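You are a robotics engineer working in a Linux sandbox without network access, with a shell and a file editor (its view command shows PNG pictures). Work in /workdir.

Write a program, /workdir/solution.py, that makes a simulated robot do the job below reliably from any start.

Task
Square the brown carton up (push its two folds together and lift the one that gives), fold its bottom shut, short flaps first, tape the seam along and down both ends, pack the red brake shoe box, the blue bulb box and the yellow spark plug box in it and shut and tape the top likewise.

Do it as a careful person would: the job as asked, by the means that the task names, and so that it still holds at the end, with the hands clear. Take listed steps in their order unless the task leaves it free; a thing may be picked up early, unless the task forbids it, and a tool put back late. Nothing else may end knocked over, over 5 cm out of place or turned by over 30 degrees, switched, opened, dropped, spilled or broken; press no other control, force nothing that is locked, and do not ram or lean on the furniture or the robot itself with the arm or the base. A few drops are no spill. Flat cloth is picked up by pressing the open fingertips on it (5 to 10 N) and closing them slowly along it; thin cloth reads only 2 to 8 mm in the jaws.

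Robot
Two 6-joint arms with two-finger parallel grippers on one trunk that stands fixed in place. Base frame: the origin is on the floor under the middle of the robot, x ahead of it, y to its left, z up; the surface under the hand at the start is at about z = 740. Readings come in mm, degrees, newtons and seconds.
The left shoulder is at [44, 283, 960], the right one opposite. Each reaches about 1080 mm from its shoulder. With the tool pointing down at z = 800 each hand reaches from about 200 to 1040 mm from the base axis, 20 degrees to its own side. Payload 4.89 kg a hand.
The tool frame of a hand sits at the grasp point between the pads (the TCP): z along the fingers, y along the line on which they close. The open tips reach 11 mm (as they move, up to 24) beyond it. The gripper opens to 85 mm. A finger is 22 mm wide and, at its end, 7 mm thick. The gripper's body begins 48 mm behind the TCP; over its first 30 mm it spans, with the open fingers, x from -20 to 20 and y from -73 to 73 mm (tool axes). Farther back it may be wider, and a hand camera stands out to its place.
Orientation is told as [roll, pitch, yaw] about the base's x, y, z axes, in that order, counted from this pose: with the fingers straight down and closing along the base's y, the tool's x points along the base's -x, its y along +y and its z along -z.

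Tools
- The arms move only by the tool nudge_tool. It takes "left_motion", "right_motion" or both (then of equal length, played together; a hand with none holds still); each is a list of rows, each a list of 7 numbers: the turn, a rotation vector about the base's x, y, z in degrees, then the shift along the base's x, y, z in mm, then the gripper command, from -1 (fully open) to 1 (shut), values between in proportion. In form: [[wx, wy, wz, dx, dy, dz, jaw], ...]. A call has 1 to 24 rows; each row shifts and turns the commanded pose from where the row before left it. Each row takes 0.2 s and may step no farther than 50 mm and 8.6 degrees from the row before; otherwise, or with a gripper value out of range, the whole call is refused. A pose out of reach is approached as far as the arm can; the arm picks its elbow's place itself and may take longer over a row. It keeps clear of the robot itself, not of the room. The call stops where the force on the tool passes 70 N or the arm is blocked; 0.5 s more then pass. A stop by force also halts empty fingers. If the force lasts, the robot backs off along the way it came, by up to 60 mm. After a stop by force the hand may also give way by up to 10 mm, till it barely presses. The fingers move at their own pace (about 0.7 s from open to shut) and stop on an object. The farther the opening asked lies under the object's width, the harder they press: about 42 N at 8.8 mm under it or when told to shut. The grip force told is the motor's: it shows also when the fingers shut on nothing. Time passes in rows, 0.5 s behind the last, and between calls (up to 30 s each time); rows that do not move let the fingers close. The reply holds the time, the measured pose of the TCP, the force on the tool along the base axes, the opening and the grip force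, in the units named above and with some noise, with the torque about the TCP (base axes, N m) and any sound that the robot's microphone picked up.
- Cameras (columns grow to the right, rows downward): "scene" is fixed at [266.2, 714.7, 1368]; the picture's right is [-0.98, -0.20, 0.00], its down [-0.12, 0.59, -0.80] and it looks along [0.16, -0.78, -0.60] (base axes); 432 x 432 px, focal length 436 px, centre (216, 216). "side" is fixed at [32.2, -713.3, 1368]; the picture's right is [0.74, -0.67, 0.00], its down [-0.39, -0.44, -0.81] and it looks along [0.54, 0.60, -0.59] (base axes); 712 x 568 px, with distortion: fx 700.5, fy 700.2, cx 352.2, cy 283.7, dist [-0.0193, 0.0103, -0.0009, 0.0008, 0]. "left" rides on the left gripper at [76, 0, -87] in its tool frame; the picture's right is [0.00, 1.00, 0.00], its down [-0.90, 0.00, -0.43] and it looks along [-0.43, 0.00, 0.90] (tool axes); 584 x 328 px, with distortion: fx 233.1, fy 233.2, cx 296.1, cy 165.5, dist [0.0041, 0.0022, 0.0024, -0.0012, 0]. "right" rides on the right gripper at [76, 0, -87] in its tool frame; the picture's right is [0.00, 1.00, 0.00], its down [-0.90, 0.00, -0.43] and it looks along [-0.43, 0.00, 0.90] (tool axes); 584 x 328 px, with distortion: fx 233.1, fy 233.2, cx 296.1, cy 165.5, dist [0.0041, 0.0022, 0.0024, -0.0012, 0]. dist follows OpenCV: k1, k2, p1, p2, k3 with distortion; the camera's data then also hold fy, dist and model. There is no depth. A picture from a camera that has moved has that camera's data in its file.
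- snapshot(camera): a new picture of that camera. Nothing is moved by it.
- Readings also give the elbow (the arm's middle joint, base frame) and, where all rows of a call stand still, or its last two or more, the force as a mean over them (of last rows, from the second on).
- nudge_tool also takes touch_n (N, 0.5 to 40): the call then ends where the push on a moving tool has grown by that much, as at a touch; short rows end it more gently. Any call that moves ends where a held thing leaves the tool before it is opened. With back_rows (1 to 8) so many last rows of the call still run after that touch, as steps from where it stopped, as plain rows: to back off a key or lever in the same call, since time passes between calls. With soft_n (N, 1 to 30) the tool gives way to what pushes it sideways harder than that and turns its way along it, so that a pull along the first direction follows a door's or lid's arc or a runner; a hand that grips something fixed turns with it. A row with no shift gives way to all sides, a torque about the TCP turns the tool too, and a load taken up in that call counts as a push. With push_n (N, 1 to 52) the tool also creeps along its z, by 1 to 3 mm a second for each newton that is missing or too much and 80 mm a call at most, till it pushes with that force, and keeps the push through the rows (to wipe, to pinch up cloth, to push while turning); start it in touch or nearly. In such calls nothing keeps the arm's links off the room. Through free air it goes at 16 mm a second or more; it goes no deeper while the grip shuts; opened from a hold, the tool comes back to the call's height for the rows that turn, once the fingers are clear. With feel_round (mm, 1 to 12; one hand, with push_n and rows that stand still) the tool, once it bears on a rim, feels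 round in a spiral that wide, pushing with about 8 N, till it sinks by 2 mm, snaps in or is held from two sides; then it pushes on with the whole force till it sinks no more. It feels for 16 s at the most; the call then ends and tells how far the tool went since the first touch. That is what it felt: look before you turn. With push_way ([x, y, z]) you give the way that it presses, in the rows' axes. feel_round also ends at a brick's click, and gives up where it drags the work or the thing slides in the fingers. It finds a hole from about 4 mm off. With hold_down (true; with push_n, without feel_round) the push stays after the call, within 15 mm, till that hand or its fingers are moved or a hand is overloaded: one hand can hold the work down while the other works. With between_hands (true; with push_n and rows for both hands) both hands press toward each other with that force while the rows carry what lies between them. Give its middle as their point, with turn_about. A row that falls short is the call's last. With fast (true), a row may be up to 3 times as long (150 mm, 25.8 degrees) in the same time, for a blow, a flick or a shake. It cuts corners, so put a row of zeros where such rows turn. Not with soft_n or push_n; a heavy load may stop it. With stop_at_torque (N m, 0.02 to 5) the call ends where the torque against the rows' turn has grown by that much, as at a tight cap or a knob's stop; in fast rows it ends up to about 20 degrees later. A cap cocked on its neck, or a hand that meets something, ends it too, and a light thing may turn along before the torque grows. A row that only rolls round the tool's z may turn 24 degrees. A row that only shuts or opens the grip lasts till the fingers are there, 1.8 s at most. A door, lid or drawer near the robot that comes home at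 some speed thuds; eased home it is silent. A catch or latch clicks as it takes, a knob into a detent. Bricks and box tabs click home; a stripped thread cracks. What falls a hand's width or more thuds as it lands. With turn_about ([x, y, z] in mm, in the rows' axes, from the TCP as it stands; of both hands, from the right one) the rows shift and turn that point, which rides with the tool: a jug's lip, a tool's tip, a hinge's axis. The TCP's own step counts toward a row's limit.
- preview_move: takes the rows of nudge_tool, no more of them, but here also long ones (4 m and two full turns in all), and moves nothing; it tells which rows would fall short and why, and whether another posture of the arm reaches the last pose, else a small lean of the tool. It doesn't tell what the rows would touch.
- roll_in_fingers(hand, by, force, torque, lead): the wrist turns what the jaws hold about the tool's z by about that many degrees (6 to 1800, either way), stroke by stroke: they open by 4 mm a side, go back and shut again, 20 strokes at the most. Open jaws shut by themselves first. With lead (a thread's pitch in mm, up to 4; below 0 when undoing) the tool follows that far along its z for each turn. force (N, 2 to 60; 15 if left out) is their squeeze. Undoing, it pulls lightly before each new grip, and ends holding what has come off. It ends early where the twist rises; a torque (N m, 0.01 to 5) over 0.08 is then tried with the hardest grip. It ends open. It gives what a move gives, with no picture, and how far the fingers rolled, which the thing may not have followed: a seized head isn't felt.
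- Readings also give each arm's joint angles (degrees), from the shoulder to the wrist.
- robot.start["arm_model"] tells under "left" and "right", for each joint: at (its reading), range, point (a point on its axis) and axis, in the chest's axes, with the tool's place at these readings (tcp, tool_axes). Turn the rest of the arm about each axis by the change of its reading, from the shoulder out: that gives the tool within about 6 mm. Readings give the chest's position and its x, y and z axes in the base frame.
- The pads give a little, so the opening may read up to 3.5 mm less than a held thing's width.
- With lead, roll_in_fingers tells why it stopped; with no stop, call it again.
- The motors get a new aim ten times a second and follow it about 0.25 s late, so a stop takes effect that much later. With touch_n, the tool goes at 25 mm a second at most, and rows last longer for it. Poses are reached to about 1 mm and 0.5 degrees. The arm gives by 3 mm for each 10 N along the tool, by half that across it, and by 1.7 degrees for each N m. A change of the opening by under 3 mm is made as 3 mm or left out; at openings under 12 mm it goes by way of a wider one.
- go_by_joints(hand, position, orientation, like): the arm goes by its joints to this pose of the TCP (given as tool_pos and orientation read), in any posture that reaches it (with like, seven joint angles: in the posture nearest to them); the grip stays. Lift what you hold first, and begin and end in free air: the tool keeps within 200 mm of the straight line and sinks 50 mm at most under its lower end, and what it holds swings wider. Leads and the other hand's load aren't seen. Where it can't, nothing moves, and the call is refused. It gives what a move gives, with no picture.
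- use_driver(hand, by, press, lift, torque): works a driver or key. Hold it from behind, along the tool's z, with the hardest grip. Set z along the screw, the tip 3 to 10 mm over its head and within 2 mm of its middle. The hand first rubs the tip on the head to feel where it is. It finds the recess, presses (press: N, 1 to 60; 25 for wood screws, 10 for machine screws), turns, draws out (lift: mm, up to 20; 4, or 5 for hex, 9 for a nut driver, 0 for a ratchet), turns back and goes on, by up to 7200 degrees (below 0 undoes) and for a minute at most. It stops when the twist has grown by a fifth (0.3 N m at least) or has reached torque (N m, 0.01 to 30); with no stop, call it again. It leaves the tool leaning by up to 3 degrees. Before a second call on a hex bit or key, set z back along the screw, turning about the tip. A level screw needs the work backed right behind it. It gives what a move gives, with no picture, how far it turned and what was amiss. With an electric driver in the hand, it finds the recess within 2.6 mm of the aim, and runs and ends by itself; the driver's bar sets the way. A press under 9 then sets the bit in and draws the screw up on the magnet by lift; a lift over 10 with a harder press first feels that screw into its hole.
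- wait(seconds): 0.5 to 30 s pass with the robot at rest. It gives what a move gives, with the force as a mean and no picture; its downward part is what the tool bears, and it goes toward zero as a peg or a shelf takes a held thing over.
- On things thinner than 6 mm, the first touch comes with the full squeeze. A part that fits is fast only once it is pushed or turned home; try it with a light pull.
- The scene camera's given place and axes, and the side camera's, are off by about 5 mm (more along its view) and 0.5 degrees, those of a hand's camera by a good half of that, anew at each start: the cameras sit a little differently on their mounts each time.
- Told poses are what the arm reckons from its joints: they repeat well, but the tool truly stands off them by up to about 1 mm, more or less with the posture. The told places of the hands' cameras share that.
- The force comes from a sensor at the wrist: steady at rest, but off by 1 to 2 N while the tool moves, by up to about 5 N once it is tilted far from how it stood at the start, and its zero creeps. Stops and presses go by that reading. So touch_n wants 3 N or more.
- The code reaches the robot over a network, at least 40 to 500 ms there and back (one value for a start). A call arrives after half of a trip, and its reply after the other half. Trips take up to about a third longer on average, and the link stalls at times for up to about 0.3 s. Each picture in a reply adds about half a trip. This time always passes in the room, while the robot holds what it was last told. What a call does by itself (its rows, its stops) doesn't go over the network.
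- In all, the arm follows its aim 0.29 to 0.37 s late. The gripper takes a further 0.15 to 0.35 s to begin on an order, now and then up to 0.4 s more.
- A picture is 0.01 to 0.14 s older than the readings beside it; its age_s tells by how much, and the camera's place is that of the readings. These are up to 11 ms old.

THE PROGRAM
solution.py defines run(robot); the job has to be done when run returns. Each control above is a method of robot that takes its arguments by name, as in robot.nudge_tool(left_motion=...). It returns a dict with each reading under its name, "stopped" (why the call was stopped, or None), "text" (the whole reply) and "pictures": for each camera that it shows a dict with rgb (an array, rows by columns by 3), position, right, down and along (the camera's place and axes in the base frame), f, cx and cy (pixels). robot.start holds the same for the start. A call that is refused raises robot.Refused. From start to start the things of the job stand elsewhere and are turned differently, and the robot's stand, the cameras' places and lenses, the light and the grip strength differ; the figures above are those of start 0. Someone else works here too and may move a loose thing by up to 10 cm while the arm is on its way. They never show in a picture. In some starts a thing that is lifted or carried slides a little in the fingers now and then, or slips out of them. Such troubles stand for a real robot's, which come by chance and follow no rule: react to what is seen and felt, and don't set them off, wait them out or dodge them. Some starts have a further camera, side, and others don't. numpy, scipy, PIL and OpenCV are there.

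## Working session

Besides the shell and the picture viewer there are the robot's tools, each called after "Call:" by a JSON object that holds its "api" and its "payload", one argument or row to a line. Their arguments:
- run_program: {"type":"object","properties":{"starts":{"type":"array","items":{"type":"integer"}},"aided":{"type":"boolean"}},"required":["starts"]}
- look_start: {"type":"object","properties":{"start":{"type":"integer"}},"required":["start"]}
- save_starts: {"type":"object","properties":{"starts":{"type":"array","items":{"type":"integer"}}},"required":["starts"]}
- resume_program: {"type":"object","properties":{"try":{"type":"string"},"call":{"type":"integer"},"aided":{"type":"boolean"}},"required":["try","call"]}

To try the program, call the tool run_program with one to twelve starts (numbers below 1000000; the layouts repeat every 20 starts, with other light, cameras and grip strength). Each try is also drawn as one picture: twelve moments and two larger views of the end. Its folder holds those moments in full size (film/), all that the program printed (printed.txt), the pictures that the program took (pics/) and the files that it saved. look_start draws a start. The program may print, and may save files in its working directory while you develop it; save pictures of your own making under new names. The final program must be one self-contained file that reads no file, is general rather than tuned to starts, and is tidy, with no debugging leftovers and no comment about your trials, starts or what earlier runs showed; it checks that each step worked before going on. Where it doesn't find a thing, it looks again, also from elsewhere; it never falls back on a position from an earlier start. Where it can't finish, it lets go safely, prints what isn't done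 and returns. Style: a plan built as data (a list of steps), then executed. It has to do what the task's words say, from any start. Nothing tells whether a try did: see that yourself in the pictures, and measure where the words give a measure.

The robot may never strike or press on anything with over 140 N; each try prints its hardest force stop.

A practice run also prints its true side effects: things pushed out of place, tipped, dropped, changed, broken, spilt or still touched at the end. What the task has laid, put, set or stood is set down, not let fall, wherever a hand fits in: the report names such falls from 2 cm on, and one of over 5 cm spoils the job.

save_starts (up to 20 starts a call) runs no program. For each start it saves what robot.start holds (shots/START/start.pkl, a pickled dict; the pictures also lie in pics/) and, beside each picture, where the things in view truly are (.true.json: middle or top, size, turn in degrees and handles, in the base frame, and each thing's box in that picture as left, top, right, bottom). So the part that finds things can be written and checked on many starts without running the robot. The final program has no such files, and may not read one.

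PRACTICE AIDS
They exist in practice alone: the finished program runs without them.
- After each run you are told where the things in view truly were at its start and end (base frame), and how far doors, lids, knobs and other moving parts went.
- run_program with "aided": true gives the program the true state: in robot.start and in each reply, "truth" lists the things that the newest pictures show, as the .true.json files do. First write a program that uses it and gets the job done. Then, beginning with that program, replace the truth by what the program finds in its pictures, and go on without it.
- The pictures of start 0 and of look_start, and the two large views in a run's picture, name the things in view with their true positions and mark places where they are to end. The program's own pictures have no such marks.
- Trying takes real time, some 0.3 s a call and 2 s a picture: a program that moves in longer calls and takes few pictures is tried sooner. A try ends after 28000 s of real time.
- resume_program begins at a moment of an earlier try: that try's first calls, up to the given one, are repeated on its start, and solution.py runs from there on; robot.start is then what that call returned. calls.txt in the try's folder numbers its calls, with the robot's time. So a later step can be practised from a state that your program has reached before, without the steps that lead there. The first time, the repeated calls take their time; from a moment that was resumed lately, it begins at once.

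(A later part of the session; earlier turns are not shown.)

```bash
cd /workdir; ls; ls dev; wc -l dev/*.py; cat dev/core.py
```

```text
__pycache__
dev
pics
runs
shots
solution.py
start0
aid.py
core.py
crop.py
e_over.py
e_tape.py
geo.py
layouts.pkl
lib.py
lib0.py
mk.sh
mont.py
motion.py
paths.py
places.py
seen.pkl
sight.py
stats.py
t_cal.py
t_map.py
t_place.py
t_see.py
tab.py
things.py
truth.pkl
worlds.pkl
x1.py
x2.py
x3.py
   41 dev/aid.py
  229 dev/core.py
   11 dev/crop.py
   31 dev/e_over.py
   15 dev/e_tape.py
   39 dev/geo.py
  117 dev/lib.py
   34 dev/lib0.py
   13 dev/mont.py
  182 dev/motion.py
   65 dev/paths.py
  150 dev/places.py
  184 dev/sight.py
   33 dev/stats.py
   13 dev/t_cal.py
   10 dev/t_map.py
   15 dev/t_place.py
   32 dev/t_see.py
   12 dev/tab.py
  284 dev/things.py
   31 dev/x1.py
   16 dev/x2.py
   17 dev/x3.py
 1574 total
import itertools

import cv2
import numpy as np
from scipy import ndimage, optimize
from scipy.spatial.transform import Rotation

X, Y, Z = np.eye(3)
HANDS = ('left', 'right')
OTHER = {'left': 'right', 'right': 'left'}
TABLE = 740.0


# ---------------------------------------------------------------- geometry

def vec(*v):
    return np.array(v, float)


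def unit(v):
    v = np.asarray(v, float)
    return v / np.linalg.norm(v, axis=-1, keepdims=True)


def sind(a):
    return np.sin(np.radians(a))


def cosd(a):
    return np.cos(np.radians(a))


def wrap(a, mid=0.0, period=360.0):
    return (a - mid + period / 2) % period - period / 2 + mid


def heading(a):
    return vec(cosd(a), sind(a), 0)


def cross(a, b):
    return a[..., [1, 2, 0]] * b[..., [2, 0, 1]] - a[..., [2, 0, 1]] * b[..., [1, 2, 0]]


def rot(axis, degrees):
    x, y, z = unit(axis)
    K = np.array([[0, -z, y], [z, 0, -x], [-y, x, 0]])
    return np.eye(3) + sind(degrees) * K + (1 - cosd(degrees)) * K @ K


def pose(p=(0, 0, 0), R=np.eye(3)):
    T = np.eye(4)
    T[:3, :3], T[:3, 3] = R, p
    return T


def flat_pose(x, y, yaw, z=TABLE):
    """A level pose, or an array of them."""
    T = np.tile(np.eye(4), np.shape(yaw) + (1, 1))
    T[..., 0, 0] = T[..., 1, 1] = cosd(yaw)
    T[..., 1, 0], T[..., 0, 1] = sind(yaw), -sind(yaw)
    T[..., 0, 3], T[..., 1, 3], T[..., 2, 3] = x, y, z
    return T


def aim(p, z, x):
    """The pose at p with its z along z and its x as near as can be to x."""
    z = unit(z)
    x = unit(x - z * (x @ z))
    return pose(p, np.column_stack([x, cross(z, x), z]))


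def shifted(T, d):
    return pose(T[:3, 3] + d, T[:3, :3])


def place(T, points):
    """Points given in the frame T (or in each of an array of frames), in the outer frame."""
    points = np.asarray(points, float)
    return points @ np.swapaxes(T[..., :3, :3], -1, -2) + (T[..., None, :3, 3] if T.ndim > 2 else T[:3, 3])


def inv(T):
    return np.linalg.inv(T)


def turn_between(A, B):
    return Rotation.from_matrix(B[:3, :3] @ A[:3, :3].T).as_rotvec(degrees=True)


def blend(A, B, t):
    R = Rotation.from_rotvec(turn_between(A, B) * t, degrees=True).as_matrix()
    return pose(A[:3, 3] + (B[:3, 3] - A[:3, 3]) * t, R @ A[:3, :3])


def apart(A, B):
    """Distance in mm and angle in degrees between two poses."""
    return np.linalg.norm(A[:3, 3] - B[:3, 3]), np.linalg.norm(turn_between(A, B))


def yaw_of(T):
    return np.degrees(np.arctan2(T[..., 1, 0], T[..., 0, 0]))


def slide(A, B, t):
    """The level pose a fraction t of the way from A to B; B may be an array of poses."""
    x, y = np.moveaxis(A[:2, 3] + t * (B[..., :2, 3] - A[:2, 3]), -1, 0)
    return flat_pose(x, y, yaw_of(A) + t * wrap(yaw_of(B) - yaw_of(A)))


# ---------------------------------------------------------------- the arms

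SHOULDER = vec(60, -420, 960)
UPPER_ARM, FOREARM, SIDE_STEP, WRIST, HAND = 425.0, 392.0, 134.0, 100.0, 242.0
JOINT_RANGE = np.array([[-160, 160], [-88, 105], [14, 158], [-60, 266], [16, 150], [-170, 170]], float)
MIRROR = np.diag([1.0, -1.0, 1.0, 1.0])


def joints_for(hand, T):
    """Joint angles (elbow up) for an array of tool poses; nan where out of reach."""
    T = MIRROR @ T @ MIRROR if hand == 'left' else np.asarray(T)
    x, z = T[..., :3, 0], T[..., :3, 2]
    w = T[..., :3, 3] - HAND * z - SHOULDER
    with np.errstate(invalid='ignore', divide='ignore'):
        q1 = np.arctan2(w[..., 1], w[..., 0]) - np.arcsin(SIDE_STEP / np.hypot(w[..., 0], w[..., 1]))
        out = np.stack([np.cos(q1), np.sin(q1), 0 * q1], -1)
        side = cross(Z, out)
        q5 = np.arccos((z * side).sum(-1))
        d = unit(cross(z, side))
        far, high = ((w - WRIST * d) * out).sum(-1), (w - WRIST * d)[..., 2]
        q3 = np.arccos((far ** 2 + high ** 2 - UPPER_ARM ** 2 - FOREARM ** 2) / (2 * UPPER_ARM * FOREARM))
        q2 = np.arctan2(far, high) - np.arctan2(FOREARM * np.sin(q3), UPPER_ARM + FOREARM * np.cos(q3))
        q4 = q2 + q3 + np.arctan2(d[..., 2], (d * out).sum(-1))
        q6 = np.arctan2((cross(x, d) * z).sum(-1), -(d * x).sum(-1))
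    return wrap(np.degrees(np.stack([q1, q2, q3, q4, q5, q6], -1)), JOINT_RANGE.mean(1))


def skeleton(hand, q):
    """The tool poses and the link spheres (centres, radii) for an array of joint angles."""
    q1, q2, q3, q4, q5, q6 = np.radians(q).T[:, :, None]
    out = np.cos(q1) * X + np.sin(q1) * Y
    side = cross(Z, out)
    elbow = SHOULDER + UPPER_ARM * (np.sin(q2) * out + np.cos(q2) * Z)
    wrist = elbow + FOREARM * (np.sin(q2 + q3) * out + np.cos(q2 + q3) * Z)
    d = np.cos(q2 + q3 - q4) * out - np.sin(q2 + q3 - q4) * Z
    z = np.cos(q5) * side + np.sin(q5) * cross(side, d)
    x = -np.cos(q6) * d - np.sin(q6) * cross(z, d)
    knee = wrist + SIDE_STEP * side
    hub = knee + WRIST * d
    T = np.tile(np.eye(4), (len(q), 1, 1))
    T[:, :3] = np.stack([x, cross(z, x), z, hub + HAND * z], -1)
    foot = SHOULDER + 0 * out
    links = [(foot - 100 * Z, foot + 20 * Z, 66, 2), (foot + 138 * side, elbow + 138 * side, 62, 7),
             (elbow + 175 * side + (foot - elbow) / 28, elbow, 72, 1),
             (elbow + 70 * side, elbow + 20 * side, 60, 2), (elbow + 7 * side, wrist + 7 * side, 46, 8),
             (wrist - 8 * side, knee, 43, 4), (knee - 18 * d, hub, 43, 3), (hub - 16 * z, hub + 135 * z, 43, 5)]
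    centres = np.stack([a + (b - a) * t for a, b, _, n in links for t in np.linspace(0, 1, n)], 1)
    radii = np.concatenate([[r] * n for _, _, r, n in links])
    if hand == 'left':
        return MIRROR @ T @ MIRROR, centres * vec(1, -1, 1), radii
    return T, centres, radii


def tip_length(width):
    """How far the fingertips reach beyond the TCP at an opening."""
    return np.sqrt(56.8 ** 2 - (width / 2 - 5.44) ** 2) - 32.2


def hand_spheres(width):
    """Rows of x, y, z, radius in the tool frame: palm, camera, cable box, knuckles and fingers."""
    tip = tip_length(width)
    side = [(24, -82, 22), (45 + width / 9, -74, 20), (width / 2 + 17, tip - 52, 18),
            (width / 2 + 5, tip - 28, 11), (width / 2 + 4, tip - 9, 9)]
    return np.array([(0, 0, -68, 22), (86, 0, -98, 20), (54, 0, -114, 15), (-42, 0, -101, 25)]
                    + [(0, s * y, z, r) for y, z, r in side for s in (-1, 1)], float)


class Block:
    """A box-shaped obstacle: the pose of its middle and its half sizes."""

    def __init__(self, T, half):
        self.T, self.half = T, np.asarray(half, float)

    def distance(self, points):
        d = np.abs((points - self.T[:3, 3]) @ self.T[:3, :3]) - self.half
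        return np.linalg.norm(np.maximum(d, 0), axis=-1) + np.minimum(d.max(-1), 0)


TRUNK = {'plate': Block(pose((25, 0, 700)), (140, 572, 97)),
         'mast': Block(pose((-87, 0, 1150)), (32, 32, 360)),
         'head': Block(pose((-40, 0, 1520)), (60, 125, 60))}


def arm_spheres(hand, q, extra):
    """Link spheres followed by the spheres `extra`, which ride on the tool."""
    T, centres, radii = skeleton(hand, q)
    return np.concatenate([centres, place(T, extra[:, :3])], 1), np.concatenate([radii, extra[:, 3]])


def gap(a, b):
    """The least gap between two sets of spheres, for each moment."""
    squares = (a[0] ** 2).sum(-1)[:, :, None] + (b[0] ** 2).sum(-1)[:, None] - 2 * a[0] @ b[0].transpose(0, 2, 1)
    return (np.sqrt(np.abs(squares)) - a[1][:, None] - b[1]).min((1, 2))


def clearances(hand, q, extra, blocks):
    """For each row of joint angles, the room in mm to each block, to the arm itself and to the joints' stops."""
    centres, radii = arm_spheres(hand, q, extra)
    room = {name: (b.distance(centres[:, 3:]) - radii[3:]).min(1) for name, b in {**TRUNK, **blocks}.items()}

    def part(first, last=None):
        return centres[:, first:last], radii[first:last]

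    room['itself'] = np.minimum(gap(part(0, 8), part(20)), gap(part(10, 20), part(30))) + 12
    room['joints'] = 8 * np.minimum(q - JOINT_RANGE[:, 0], JOINT_RANGE[:, 1] - q).min(1)
    return {name: np.nan_to_num(r, nan=-999.0) for name, r in room.items()}


def least_room(tasks, blocks):
    """`tasks` gives for one hand or both an array of poses [choice, moment] and the spheres that ride on the
    tool. Returns the least clearance of each choice."""
    rooms, bodies = [], []
    for hand, (poses, extra) in tasks.items():
        q = joints_for(hand, poses.reshape(-1, 4, 4))
        rooms += clearances(hand, q, extra, blocks).values()
        bodies.append(arm_spheres(hand, q, extra))
    if len(bodies) == 2:
        rooms.append(np.nan_to_num(gap(*bodies), nan=-999.0))
    return np.min(rooms, 0).reshape(poses.shape[:-2]).min(-1)
```

```bash
cd /workdir; cat dev/motion.py
```

```text
# ---------------------------------------------------------------- moving

class Trouble(Exception):
    """A step did not work out."""


JOINT_SWEEP = vec(1.6, 1.6, 1.2, 0.8, 0.8, 0.5)
DOWN = np.diag([-1.0, 1.0, -1.0])
SHUT, WIDE = 0.0, 85.0
REST = {'left': pose((400, 330, 1150), DOWN), 'right': pose((400, -520, 1150), DOWN)}


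class Arms:
    """The two arms: their commanded poses, their readings, and moves that keep clear of the known things."""

    def __init__(self, robot):
        self.robot, self.read = robot, dict(robot.start)
        self.aim = {h: self.pose(h) for h in HANDS}
        self.jaw = {h: SHUT if self.read[h + '_finger_force'] > 10 else min(self.width(h), WIDE) for h in HANDS}
        self.load = {h: np.zeros((0, 4)) for h in HANDS}
        self.blocks = {'table': Block(pose((700, 0, TABLE - 100)), (540, 1200, 100))}
        self.random = np.random.default_rng(0)

    def pose(self, hand):
        R = Rotation.from_euler('xyz', self.read[hand + '_orientation'], degrees=True).as_matrix()
        return pose(self.read[hand + '_tool_pos'], R @ DOWN)

    def force(self, hand):
        return np.array(self.read[hand + '_wrist_force'], float)

    def torque(self, hand):
        return np.array(self.read[hand + '_wrist_torque'], float)

    def width(self, hand):
        return self.read[hand + '_grip_width']

    def wait(self, seconds=0.5):
        self.read.update(self.robot.wait(seconds=seconds))

    def run(self, paths, step=45.0, turn=8.0, **options):
        """Play the hands' lists of poses together. False if the robot stopped early."""
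        paths = {h: [p] if np.ndim(p) == 2 else list(p) for h, p in paths.items()}
        at, moments = {h: self.aim[h] for h in paths}, []
        for goals in zip(*paths.values()):
            goals = dict(zip(paths, goals))
            n = int(max(np.ceil(np.max(np.divide(apart(at[h], goals[h]), (step, turn))) - 1e-6) for h in paths))
            n = max(n, 1)
            moments += [{h: blend(at[h], goals[h], (i + 1) / n) for h in paths} for i in range(n)]
            at = goals
        while moments:
            rows = {h: [] for h in paths}
            for moment in moments[:24]:
                for h, T in moment.items():
                    row = [*turn_between(self.aim[h], T), *(T - self.aim[h])[:3, 3], 1 - 2 * self.jaw[h] / WIDE]
                    rows[h].append([float(x) for x in row])
                    self.aim[h] = T
            self.read.update(self.robot.nudge_tool(**{h + '_motion': r for h, r in rows.items()}, **options))
            if 'out of reach' in self.read['text']:
                self.read['stopped'] = self.read['stopped'] or 'a pose was out of reach'
            stopped = self.read['stopped']
            if not stopped:
                moments = moments[24:]
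                continue
            self.aim.update({h: self.pose(h) for h in paths})
            if 'held thing' not in stopped or any(len(self.load[h]) for h in paths):
                return False
            # Empty fingers have merely parted from what they were pushing: go on from here.
            done = np.argmin([sum(sum(apart(self.aim[h], m[h])) for h in paths) for m in moments[:24]])
            return self.run({h: [m[h] for m in moments[done:]] for h in paths}, step, turn, **options)
        return True

    def move(self, paths, **options):
        if not self.run(paths, **options):
            raise Trouble('a move was stopped: ' + self.read['stopped'])

    def shift(self, hand, d, **options):
        self.move({hand: shifted(self.aim[hand], d)}, **options)

    def touch(self, hand, goal, newtons=4.0, step=4.0):
        """Go toward a pose till something is felt. Returns the distance that was left to go."""
        self.run({hand: goal}, step=step, touch_n=newtons)
        return apart(self.aim[hand], goal)[0]

    def grip(self, hand, width):
        self.jaw[hand] = width
        self.move({hand: self.aim[hand]})

    def spheres(self, hand):
        return np.vstack([hand_spheres(min(max(self.jaw[hand], self.width(hand)), WIDE)), self.load[hand]])

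    def between_arms(self, hand, q):
        """The gap between one arm at these joint angles and the other where it is."""
        other = OTHER[hand]
        still = arm_spheres(other, joints_for(other, self.aim[other][None]), self.spheres(other))
        return np.nan_to_num(gap(arm_spheres(hand, q, self.spheres(hand)), still), nan=999.0)

    def room(self, hand, q):
        return np.array([*clearances(hand, q, self.spheres(hand), self.blocks).values(), self.between_arms(hand, q)])

    def easiest(self, hand, choices):
        """The index of the list of poses with room enough whose first is the least way off."""
        choices = np.array(choices)
        room = least_room({hand: (choices, self.spheres(hand))}, self.blocks)
        way = np.abs(joints_for(hand, choices[:, 0]) - joints_for(hand, self.aim[hand][None])) @ JOINT_SWEEP
        if room.max() < 0:
            raise Trouble('the %s hand cannot get there' % hand)
        return int(np.nanargmax(10 * np.minimum(room, 40) - way))

    def go(self, goals):
        """Take the hands to their poses one after the other; an arm that is in the way goes to rest first."""
        def free(hand):
            return self.between_arms(hand, joints_for(hand, goals[hand][None]))[0]

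        for hand in sorted(goals, key=free, reverse=True):
            if free(hand) < 12:
                self.travel(OTHER[hand], REST[OTHER[hand]])
            self.travel(hand, goals[hand])

    def travel(self, hand, goal, margin=30.0):
        """Take a hand to a pose along a way that keeps clear of everything known."""
        ends = joints_for(hand, np.array([self.aim[hand], goal]))
        if not (np.abs(ends[1] - JOINT_RANGE.mean(1)) <= np.ptp(JOINT_RANGE, axis=1) / 2).all():
            raise Trouble('a pose is out of reach of the %s hand' % hand)
        at_ends = self.room(hand, ends) - 4

        def line(a, b, fine):
            return np.linspace(a, b, int(np.abs((b - a) * JOINT_SWEEP).max() / fine) + 2)

        def free(a, b):
            q = line(a, b, 3.0)
            away = np.abs(q[:, None] - ends).max(-1).T
            need = np.minimum(margin, (at_ends[:, :, None] + 0.8 * away).min(1))
            return (self.room(hand, q) >= need).all()

        way = self.find_way(hand, ends, free)
        for a, b in zip(way, way[1:]):
            self.move({hand: self.thin(skeleton(hand, line(a, b, 1.0))[0]) + [goal] * 2 * (b is way[-1])})
        # Rows are steps from a commanded pose, so what the arm stands off in free air is taken out here.
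        if np.max(np.divide(apart(self.pose(hand), goal), (1.0, 0.4))) > 1:
            self.aim[hand] = self.pose(hand)
            self.move({hand: [goal] * 2})

    def find_way(self, hand, ends, free):
        """Corners of a free way in joint space: straight, over the top, or by two growing trees."""
        start, goal = ends
        lifted = [joints_for(hand, np.array([shifted(T, up * Z) for T in skeleton(hand, ends)[0]]))
                  for up in (70, 150, 250)]
        ways = [[start, goal]] + [[start, *q[part], goal] for q in lifted if not np.isnan(q).any()
                                  for part in ([0], [1], [0, 1])]
        for way in ways:
            if all(free(a, b) for a, b in zip(way, way[1:])):
                return way
        trees = [[[start]], [[goal]]]
        for i in range(1500):
            grown, other = trees[i % 2], trees[1 - i % 2]
            target = start + (goal - start) * self.random.random() + self.random.normal(0, 20 + i / 40, 6)
            branch = min(grown, key=lambda b: np.linalg.norm(b[-1] - target))
            tip = branch[-1] + (target - branch[-1]) * min(1, 25 / np.linalg.norm(target - branch[-1]))
            if not free(branch[-1], tip):
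                continue
            grown.append(branch + [tip])
            nearest = min(other, key=lambda b: np.linalg.norm(b[-1] - tip))
            if free(nearest[-1], tip):
                way = (grown[-1] + nearest[::-1])[::-1 if i % 2 else 1]
                short = [0]
                while short[-1] < len(way) - 1:
                    k = short[-1]
                    short.append(next(j for j in range(len(way) - 1, k, -1) if j == k + 1 or free(way[k], way[j])))
                return [way[k] for k in short]
        raise Trouble('no free way for the %s hand' % hand)

    @staticmethod
    def thin(poses):
        """As few of these closely spaced poses as one row each allows."""
        kept = [poses[0]]
        for T, following in zip(poses[1:], poses[2:]):
            distance, angle = apart(kept[-1], following)
            if distance > 44 or angle > 7.9:
                kept.append(T)
        return kept[1:] + [poses[-1]]
```

```bash
cd /workdir; cat dev/things.py
```

```text
# ---------------------------------------------------------------- the things and the ways to handle them

CARD = 3.5
LONG, SHORT, FLAP = 240.0, 170.0, 85.0
LONG_HINGE, SHORT_HINGE = 50.5, 47.0
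BOTTOM, TOP = 0, 1
SHORT_FLAPS, LONG_FLAPS = 0, 1
ROLL_WITH_END_UP = {BOTTOM: 180, TOP: 0}
RIM_HEIGHT = {BOTTOM: 2 * LONG_HINGE + FLAP, TOP: 2 * LONG_HINGE + CARD}
# Card springs back: how far each pair of flaps is pushed (less over the packed boxes), and where it then rests.
PUSHED_TO = {(BOTTOM, SHORT_FLAPS): 128, (TOP, SHORT_FLAPS): 112, (BOTTOM, LONG_FLAPS): 90, (TOP, LONG_FLAPS): 90}
RESTS_AT = {SHORT_FLAPS: 85, LONG_FLAPS: 53}
FLAT_CARTON = [('card', cuboid((-121, 291), (-134, 134), (2, 9)))]

# The gun's frame: x along the handle toward the head, y toward the roll, z along the roller's axis.
GUN = [('handle', cuboid((-55, 78), (-11, 11), (-16, 16))), ('roll', drum(134.4, 25.1, 55, (-24, 24))),
       ('handle', drum(134.4, 25.1, 38, (26,)))]
GUN_HEIGHT, HANDLE_WIDTH = 29.0, 22.0
GUN_SPHERES = vec((-42, 0, 0, 20), (-10, 0, 0, 20), (22, 0, 0, 20), (134, 25, 0, 60), (195, -15, 0, 34),
                  (228, -28, 16, 20), (228, -28, -16, 20))
GUN_GRIP = aim((59, 0, 4), X * sind(22) - Z * cosd(22), -X)
ROLLER, ROLLER_RADIUS = vec(239.2, -35.5, 0), 12.5

BOARD_SIZE = vec(280, 160, 18)
BOARD = [('wood', centred(BOARD_SIZE) + BOARD_SIZE[2] / 2 * Z)]
LEAFLET_FOOT = pose((-96, 0, 0), rot(Y, 27))
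LEAFLET = [('paper', place(LEAFLET_FOOT, cuboid((0,), (-210, 210), (0, 297))))]
BOX_SIZES = {'red': (115, 56, 36), 'blue': (78, 46, 44), 'yellow': (90, 28, 27)}
# Where each box goes so that the hand fits in beside it: x, y, yaw and roll in the carton, and the grip's offset.
PACKING = {'red': (-53, -11, -56, -5, 14), 'blue': (57, -18, -127, 8, 8), 'yellow': (-3, 32, 139, -8, -20)}


def carton_parts(roll, folds):
    """The panels of the squared carton over its place on the table; x runs along the long walls.

    `folds[end, kind, side]` are the angles of the flaps."""
    panels = []
    for kind, (out, across, half, wide, hinge) in enumerate(((X, Y, LONG / 2, SHORT / 2, SHORT_HINGE),
                                                             (Y, X, SHORT / 2, LONG / 2, LONG_HINGE))):
        for side in (0, 1):
            axes = np.array([(2 * side - 1) * out, across, Z])
            panels.append(cuboid((half, half + CARD), (-wide - CARD, wide + CARD), (-hinge, hinge)) @ axes)
            for end in (BOTTOM, TOP):
                flap = place(pose((half, 0, hinge), rot(Y, -folds[end, kind, side])),
                             cuboid((0, CARD), (-wide, wide), (0, FLAP)))
                panels.append(flap * (1, 1, 2 * end - 1) @ axes)
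    turned = np.array(panels) @ rot(X, roll).T
    return [('open card', panel - turned[..., 2].min() * Z) for panel in turned]


def middle_height(roll, folds):
    return carton_parts(roll, folds)[0][1][:, 2].mean()


def outline_of(parts):
    """Points all round the parts' footprint."""
    corners = np.vstack([points for _, points in parts])
    xs, ys = np.linspace(corners.min(0), corners.max(0), 7).T[:2]
    return np.vstack([cuboid(xs, ys[::6], (0,)), cuboid(xs[::6], ys, (0,))])


def block_round(T, parts):
    corners = np.vstack([points for _, points in parts])
    return Block(T @ pose((corners.min(0) + corners.max(0)) / 2), np.ptp(corners, axis=0) / 2)


def riding(spheres, grip):
    """Spheres of a held thing, in the frame of the tool that stands at `grip` in the thing's frame."""
    return np.column_stack([place(inv(grip), spheres[:, :3]), spheres[:, 3]])


def backed(T, distance):
    return T @ pose((0, 0, -distance))


def fingertips(point, outward, lean, width, up=Z):
    """The hand leaning from `up` toward `outward`, camera outside, the inner edge of both tips at `point`."""
    T = aim(point, -up * cosd(lean) - outward * sind(lean), outward)
    return T @ pose((11, 0, -tip_length(width)))


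def squaring_hands(angle):
    """Hand poses at the low fold and at the rising fold, in the frame of the carton's lower long wall.

    On its way up the second hand turns so that one finger comes to bear on the top wall: from there on it
    holds the carton by itself."""
    lean = np.clip(angle - 65, 0, 30)
    squeeze = np.interp(angle, (8, 15, 25), (16, 8, 0))
    rise = 22 * sind(lean)
    low = vec(-121 + squeeze + rise * cosd(angle) - np.interp(angle, (20, 70), (0, 3)), 0, 1 + rise)
    tilt, twist = np.interp(angle, (40, 68), (0, 26)), np.interp(angle, (68, 88), (0, 60))
    depth = np.interp(angle, (0, 30, 70, 86, 92, 110, 135), (15, 22, 20, 20, 25, 25, 23.5))
    height = max(1, 2 * CARD + SHORT * sind(angle) - depth)
    at_corner = SHORT * cosd(angle) + CARD * sind(angle) - (depth - CARD) * sind(tilt) * sind(twist)
    on_wall = ((height - CARD) * cosd(angle) + CARD) / sind(angle) if angle > 60 else at_corner
    high = vec(120 + max(at_corner, on_wall) - squeeze, 22 - 18 * sind(tilt), height)
    turned = pose(high, rot(Z, -twist) @ rot(X, -tilt)) @ fingertips(vec(0, -25, 0), X, 0, 50)
    return np.array([fingertips(low, -X, lean, 60), turned])


def clamp_hands(height, tilt, gap_mm):
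    """Hand poses on the two end walls at a height over the carton's place, tilted about its length."""
    return np.array([fingertips(s * X * (LONG / 2 + CARD + gap_mm) + height * Z, s * X, 30, 70, rot(X, tilt) @ Z)
                     for s in (-1, 1)])


def flap_hands(kind, angle, gap_mm=0.0):
    """Hand poses on two facing flaps folded in by `angle`, from the middle of the long flaps' hinges (the rim)."""
    axis, half, height = (Y, SHORT / 2, 0) if kind == LONG_FLAPS else (X, LONG / 2, SHORT_HINGE - LONG_HINGE)
    radius = 60.0
    lean = np.interp(angle, (0, 60), (12, 24)) if kind == LONG_FLAPS else np.interp(angle, (90, 135), (18, 12))
    out = half - radius * sind(angle) + (CARD + gap_mm) * cosd(angle)
    up = height + radius * cosd(angle) + (CARD + gap_mm) * sind(angle)
    return np.array([fingertips(s * out * axis + up * Z, s * axis, lean, 50) for s in (-1, 1)])


def gun_at(along, up, lean):
    """The gun's pose with its roller's axis at (along, up) from the rim, rolling toward the rim's +x."""
    return aim(vec(along, 0, up), Y, X * sind(lean) - Z * cosd(lean)) @ pose(-ROLLER)


def holding_hand(along, toward, lean, up=0.0):
    """The open hand with a fingertip on each long flap, from the rim."""
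    return fingertips(vec(along, 0, CARD + up), heading(toward), lean, WIDE)


AT_END, ON_SEAM = LONG / 2 + CARD + ROLLER_RADIUS, CARD + ROLLER_RADIUS
# The roller's straight runs: from and to (along, up), the way that it presses, and the gun's lean.
FIRST_END = ((-AT_END, -56), (-AT_END, -4), (1, 0), 5)
SEAM = ((-117, ON_SEAM), (120, ON_SEAM), (0, -1), -20)
SECOND_END = ((AT_END, -6), (AT_END, -56), (-1, 0), -68)
GUN_ARRIVES, GUN_LEAVES = (-AT_END - 35, 20, 5), (AT_END + 25, 105, -60)
# The other hand holds the flaps shut till the roller is on them, and steadies the carton for the second end.
FIRST_HOLD, FIRST_HOLD_UNTIL, SECOND_HOLD = (80, -128, 45), -78, (-85, 180, 15)


def box_grip(hue, size):
    """The tool's pose in a box's frame."""
    return pose((PACKING[hue][4], 0, size[2] / 2 + tip_length(size[1]) - 20), DOWN)


def packed_pose(hue, size, way):
    """A box's pose just over the floor of the upright carton, in one of four mirrored layouts."""
    x, y, yaw, roll, _ = PACKING[hue]
    T = pose((x, y, 2 * CARD + 3 + size[2] / 2 + size[1] / 2 * sind(abs(roll))), rot(Z, yaw) @ rot(X, roll))
    return pose(R=rot(Z, 180 * (way // 2))) @ (MIRROR @ T @ MIRROR if way % 2 else T)


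class Ground:
    """A map of the table top: how far each spot is from the edge and from anything that lies on it."""
    CELL, HEIGHT = 5.0, 75.0
    CORNER = vec(100, -1150, TABLE)

    def __init__(self, pictures, carton, gun):
        cells = self.CORNER + self.CELL * np.stack([*np.mgrid[:250, :380], np.zeros((250, 380))], -1)
        green = np.max([p.sample(p.hues['table'] * (p.light > -0.7), cells) for p in pictures], 0) > 0.6
        green = ndimage.binary_opening(ndimage.binary_closing(green), iterations=2)
        labels, _ = ndimage.label(ndimage.binary_opening(green, np.ones((13, 13))))
        spots = cells[labels == np.argmax(np.bincount(labels[labels > 0]))]
        (x, y), size, yaw = cv2.minAreaRect(np.float32(spots[:, :2]))
        self.table = Block(flat_pose(x, y, yaw, TABLE - 100), (size[0] / 2, size[1] / 2, 100))
        self.front, self.back = np.percentile(spots[:, 0], (0.2, 99.8))
        taken = ~green & (self.table.distance(cells - 100 * Z) < -15) & (carton.distance(cells + 5 * Z) > 14)
        taken = ndimage.binary_opening(taken) | (gun.distance(cells + GUN_HEIGHT * Z) < 0)
        self.free = self.CELL * (ndimage.distance_transform_edt(~taken) - ndimage.distance_transform_edt(taken))

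    def beside(self, points):
        index = np.nan_to_num((points - self.CORNER)[..., :2]) / self.CELL
        return ndimage.map_coordinates(self.free, np.moveaxis(index, -1, 0), order=1, mode='nearest')

    def distance(self, points):
        beside, over = self.beside(points), points[..., 2] - TABLE - self.HEIGHT
        return np.hypot(np.maximum(beside, 0), np.maximum(over, 0)) + np.minimum(np.maximum(beside, over), 0)

    def room_for(self, frames, outline, overhang=0.0):
        """For each frame, the room that a footprint has there."""
        points = place(frames, outline)
        return np.minimum(self.beside(points), 20 + overhang - self.table.distance(points - 100 * Z)).min(-1)


class Thing:
    """Something on the table: its painted parts over a level pose, and where it was last seen."""

    def __init__(self, name, parts, hue, area, least, spin):
        self.name, self.parts, self.hue, self.area, self.least, self.spin = name, parts, hue, area, least, spin
        self.place = None

    def corners(self):
        return np.vstack([points for _, points in self.parts])

    def middle(self):
        return place(self.place, (self.corners().min(0) + self.corners().max(0)) / 2)

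    def distance(self, points):
        return np.min([block_round(self.place, [part]).distance(points) for part in self.parts], 0)

    def best_fit(self, pictures, within):
        """The best pose no farther than `within` from the last, the weight that it covers and how well it fits."""
        top, first = self.corners()[:, 2].max(), self.parts[0][1].mean(0) * (1, 1, 0)
        seeds = spun([T for p in pictures for T in p.patches(self.hue, TABLE + 0.7 * top, *self.area)], self.spin)
        seeds = [T @ pose(-first * (len(self.parts) < 4)) for T in seeds]
        if self.place is not None:
            seeds = [self.place] + [T for T in seeds if apart(T, self.place)[0] < within]
        return fit(pictures, self.parts, seeds, np.clip(np.ptp(self.corners()[:, 0]) / 12, 8, 30))

    def spot(self, pictures, within=140):
        T, _, quality = self.best_fit(pictures, within)
        if quality >= self.least:
            self.place = T
        return quality >= self.least


class Carton(Thing):
    """Flat at first (roll None), then a tube that is rolled about its length."""

    def __init__(self):
        super().__init__('carton', FLAT_CARTON, 'card', (1.5e4, 3e5), 0.4, 90)
        self.roll, self.folds = None, np.zeros((2, 2, 2))

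    def reshape(self, roll):
        self.roll, self.parts = roll, carton_parts(roll, self.folds)

    def distance(self, points):
        return block_round(self.place, self.parts).distance(points)

    def rim(self, end):
        return self.place @ pose(RIM_HEIGHT[end] * Z)

    def spot(self, pictures, within=140):
        before = self.place
        if not super().spot(pictures, within):
            return False
        other_way = self.place @ pose((SHORT * (self.roll is None), 0, 0), rot(Z, 180))
        if before is None:
            flip = self.slot_depth(pictures, other_way) > self.slot_depth(pictures, self.place)
        else:
            flip = apart(before, other_way)[1] < apart(before, self.place)[1]
        if flip:
            self.place = other_way
        return True

    @staticmethod
    def slot_depth(pictures, T):
        """How dark it is where the flat carton has the slots between its upper flaps."""
        depths = []
        for v in (*range(-125, -55, 10), *range(65, 135, 10)):
            for p in pictures:
                across = place(T, [(u, v, 11) for u in np.arange(38, 63)])
                if p.sample(p.hues['card'], across[[0, -1]]).min() > 0.5:
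                    light = p.sample(p.light, across)
                    depths.append(np.median(light) - light.min())
        return np.mean(depths or [0])


class Box(Thing):
    """A box that lies on the board, the table or the carton's floor, on its back or on its side."""

    def __init__(self, hue):
        super().__init__(hue + ' box', None, hue, (250, 1.1e4), 0.55, 360)
        self.lay(BOARD_SIZE[2], vec(*BOX_SIZES[hue]))

    def lay(self, level, size):
        self.level, self.size = level, size
        self.parts = [(self.hue, centred(size) + (level + size[2] / 2) * Z)]

    def body(self):
        return self.place @ pose((self.level + self.size[2] / 2) * Z)

    def spot(self, pictures, within=140):
        before = self.place, self.level, self.size
        if super().spot(pictures, within) and before[0] is not None and apart(before[0], self.place)[0] < 12:
            return True
        found = []
        for level, order in itertools.product((BOARD_SIZE[2], 0), ([0, 1, 2], [0, 2, 1])):
            self.place = before[0]
            self.lay(level, vec(*BOX_SIZES[self.hue])[order])
            T, total, quality = self.best_fit(pictures, within)
            if quality >= self.least:
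                found.append((total * (1.06 if order[1] == 1 else 1) * (1.03 if level else 1), T, level, self.size))
        self.place, *lie = max(found, key=lambda f: f[0])[1:] if found else before
        self.lay(*lie)
        return bool(found)
```

```bash
cd /workdir; cat dev/sight.py
```

```text
# ---------------------------------------------------------------- seeing

# Hues as (log red/green, log blue/green), counted from the table's own hue in the same camera.
HUES = {'table': (0, 0), 'card': (0.41, -0.17), 'wood': (0.31, -0.04), 'tape': (0.62, -0.5), 'red': (1.0, 0.09),
        'blue': (-0.1, 0.5), 'yellow': (0.36, -0.7), 'grey': (0.22, 0.15)}
# What a pixel of each hue counts for inside the outline of a part; hues that are not named count against it.
PAINTS = {'card': {'card': 1, 'tape': 1, 'wood': 0, 'grey': 0},
          'open card': {'card': 1, 'tape': 1, 'wood': 0, 'grey': 0, 'red': 0, 'blue': 0, 'yellow': 0, 'white': 0},
          'wood': {'wood': 1, 'card': 0, 'red': 0.5, 'blue': 0.5, 'yellow': 0.5, 'white': 0.5, 'grey': 0},
          'paper': {'white': 1, 'card': 0.3, 'wood': 0.3, 'tape': 0.3, 'grey': -0.2},
          'handle': {'red': 1, 'grey': 0},
          'roll': {'tape': 1, 'card': 0.2, 'red': 0.2, 'grey': 0},
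          **{hue: {hue: 1, 'white': 1, 'grey': 0.2} for hue in ('red', 'blue', 'yellow')}}


def cuboid(xs, ys, zs):
    return np.array([(x, y, z) for x in xs for y in ys for z in zs], float)


def centred(size):
    return cuboid(*np.outer(size, (-0.5, 0.5)))


def drum(x, y, radius, zs):
    return np.array([(x + radius * cosd(a), y + radius * sind(a), z) for a in range(0, 360, 15) for z in zs])


def log_colours(rgb):
    red, green, blue = np.log(cv2.GaussianBlur(rgb.astype(np.float32), (0, 0), 0.6) + 6).transpose(2, 0, 1)
    return np.dstack([red - green, blue - green, green])


def table_colour(rgb):
    colours = log_colours(rgb).reshape(-1, 3)
    colours = colours[colours[:, 2] > np.percentile(colours[:, 2], 25)]
    return np.median(colours[colours[:, 0] <= np.percentile(colours[:, 0], 35)], 0)


class Picture:
    """One picture, with each pixel sorted into a hue. `mount` corrects the camera's told pose."""

    def __init__(self, data, table, mount):
        self.told = pose(data['position'], np.column_stack([data['right'], data['down'], data['along']]))
        self.mount = mount
        self.K = vec((data['f'], 0, data['cx'] - 0.5), (0, data.get('fy', data['f']), data['cy'] - 0.5), (0, 0, 1))
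        self.size = data['rgb'].shape[1::-1]
        maps = cv2.initUndistortRectifyMap(self.K, vec(*data.get('dist', [0] * 5)), None, self.K, self.size, cv2.CV_32F)
        self.rgb = cv2.remap(np.ascontiguousarray(data['rgb']), *maps, cv2.INTER_CUBIC, borderMode=cv2.BORDER_REPLICATE)
        colours = log_colours(self.rgb) - table
        self.light = colours[..., 2]
        far = np.array([np.hypot(colours[..., 0] - a, colours[..., 1] - b) for a, b in HUES.values()])
        share = np.exp((far.min(0) - far) / 0.025)
        self.hues = dict(zip(HUES, np.float32(share / share.sum(0))))
        self.hues['white'] = self.hues['grey'] * np.float32(np.clip((self.light - 0.05) / 0.2, 0, 1))
        self.hues['grey'] = self.hues['grey'] - self.hues['white']
        self.weights = {}

    def project(self, points):
        T = self.told @ self.mount
        p = (points - T[:3, 3]) @ T[:3, :3] @ self.K.T
        return p[..., :2] / np.maximum(p[..., 2:], 8)

    def rays(self, pixels):
        T = self.told @ self.mount
        return T[:3, 3], unit(np.column_stack([pixels, np.ones(len(pixels))]) @ inv(self.K).T @ T[:3, :3].T)

    def on_level(self, pixels, z):
        """Where the rays through these pixels meet the height z."""
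        eye, rays = self.rays(pixels)
        return eye + rays * (z - eye[2]) / np.minimum(rays[:, 2:], -0.05)

    def sample(self, image, points, outside=0.0):
        uv = self.project(points)
        return ndimage.map_coordinates(image, [uv[..., 1], uv[..., 0]], order=1, cval=outside)

    def weight(self, paint):
        if paint not in self.weights:
            weight = sum(PAINTS[paint].get(hue, -1) * share for hue, share in self.hues.items())
            self.weights[paint] = cv2.morphologyEx(weight, cv2.MORPH_CLOSE, np.ones((5, 5), np.uint8))
        return self.weights[paint]

    def match(self, parts):
        """The summed weight and the number of the pixels that the painted convex parts would cover."""
        outlines = [self.project(points) for _, points in parts]
        corners = np.vstack(outlines)
        low, high = np.clip([corners.min(0), corners.max(0) + 2], 0, self.size).astype(int)
        if (high <= low).any():
            return 0.0, 0
        paints = list(dict(parts))
        canvas = np.zeros((high - low)[::-1], np.uint8)
        for (paint, _), outline in zip(parts, outlines):
            hull = cv2.convexHull(np.clip((outline - low) * 16, -1e5, 1e5).round().astype(np.int32))
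            cv2.fillConvexPoly(canvas, hull, paints.index(paint) + 1, shift=4)
        window = np.s_[low[1]:high[1], low[0]:high[0]]
        total = sum((self.weight(paint)[window] * (canvas == i + 1)).sum() for i, paint in enumerate(paints))
        return float(total), cv2.countNonZero(canvas)

    def patches(self, hue, z, least, most):
        """Flat poses, lengthwise, of the patches of a hue whose area at the height z is within limits."""
        mask = cv2.morphologyEx(np.uint8(self.hues[hue] > 0.5), cv2.MORPH_OPEN, np.ones((3, 3), np.uint8))
        found = []
        for outline in cv2.findContours(mask, cv2.RETR_EXTERNAL, cv2.CHAIN_APPROX_SIMPLE)[0]:
            points = self.on_level(outline[:, 0], z)[:, :2].astype(np.float32)
            if least < cv2.contourArea(points) < most:
                (x, y), (w, h), angle = cv2.minAreaRect(points)
                found.append(flat_pose(x, y, angle + 90 * (h > w)))
        return found


def moved(T, parts):
    return [(paint, place(T, points)) for paint, points in parts]


def agreement(pictures, parts):
    """The summed weight under the parts in all pictures, and its mean for each pixel."""
    total, count = np.sum([p.match(parts) for p in pictures], 0)
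    return total, total / max(count, 150)


def climb(score, steps, rounds=(1, 0.25)):
    """The numbers, starting from zeros, that make `score` greatest."""
    best = np.zeros(len(steps))
    for scale in rounds:
        simplex = best + np.vstack([0 * best, np.diag(steps) * scale])
        best = optimize.minimize(lambda p: -score(p), best, method='Nelder-Mead',
                                 options={'initial_simplex': simplex, 'xatol': scale, 'fatol': np.inf}).x
    return best


def fit(pictures, parts, seeds, reach=25.0):
    """The pose, slid and turned from one of the seeds, at which the parts match the pictures best, and its agreement."""
    def refine(T, rounds):
        def at(p):
            return T @ flat_pose(*p, z=0)
        return at(climb(lambda p: agreement(pictures, moved(at(p), parts))[0], (reach, reach, 8), rounds))

    def best_of(poses, n):
        return sorted(poses, key=lambda T: -agreement(pictures, moved(T, parts))[0])[:n]

    if not seeds:
        return None, 0.0, 0.0
    T = refine(best_of([refine(T, (1,)) for T in best_of(seeds, 4)], 1)[0], (0.3, 0.1))
    return T, *agreement(pictures, moved(T, parts))


def spun(seeds, step):
    return [T @ pose(R=rot(Z, a)) for T in seeds for a in np.arange(0, 360, step)]


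def calibrate(pictures, mounts):
    """Correct the cameras' mounts so that the rays to the same spots in different pictures meet."""
    sift, matcher = cv2.SIFT_create(1200, contrastThreshold=0.012, enable_precise_upscale=True), cv2.BFMatcher()
    spots = [sift.detectAndCompute(cv2.cvtColor(p.rgb, cv2.COLOR_RGB2GRAY), None) for p in pictures]

    def meeting(a, on_a, b, on_b):
        (eye_a, ray_a), (eye_b, ray_b) = a.rays(on_a), b.rays(on_b)
        normal = cross(ray_a, ray_b)
        spread = np.linalg.norm(normal, axis=1) + 1e-9
        far = (cross(eye_b - eye_a, ray_b) * normal).sum(1) / spread ** 2
        return normal @ (eye_b - eye_a) / spread / far * a.K[0, 0], eye_a[2] + far * ray_a[:, 2], spread

    pairs = []
    for (a, (at_a, of_a)), (b, (at_b, of_b)) in itertools.combinations(zip(pictures, spots), 2):
        good = [m for m, n in matcher.knnMatch(of_a, of_b, k=2) if m.distance < 0.75 * n.distance]
        on_a = np.reshape([at_a[m.queryIdx].pt for m in good], (-1, 2))
        on_b = np.reshape([at_b[m.trainIdx].pt for m in good], (-1, 2))
        miss, height, spread = meeting(a, on_a, b, on_b)
        keep = (np.abs(miss) < 10) & (height > TABLE - 40) & (height < TABLE + 280) & (spread > 0.15)
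        pairs.append((a, on_a[keep], b, on_b[keep]))

    def misses(p):
        for mount, q in zip(mounts, p.reshape(-1, 6)):
            mount[:] = pose(q[:3], Rotation.from_rotvec(q[3:] / 10, degrees=True).as_matrix())
        return np.concatenate([meeting(*pair)[0] for pair in pairs] + [p / 8])

    rough = optimize.least_squares(misses, np.zeros(6 * len(mounts)), loss='soft_l1', f_scale=0.4).x
    misses(optimize.least_squares(misses, rough, loss='cauchy', f_scale=0.6).x)


def view(eye, target, side):
    """The tool pose that shows a target clear of the fingers, with the camera at `eye` and on the hand's `side`."""
    return aim(eye, np.subtract(target, eye), side) @ inv(pose((76, 0, -87), rot(Y, -10)))
```

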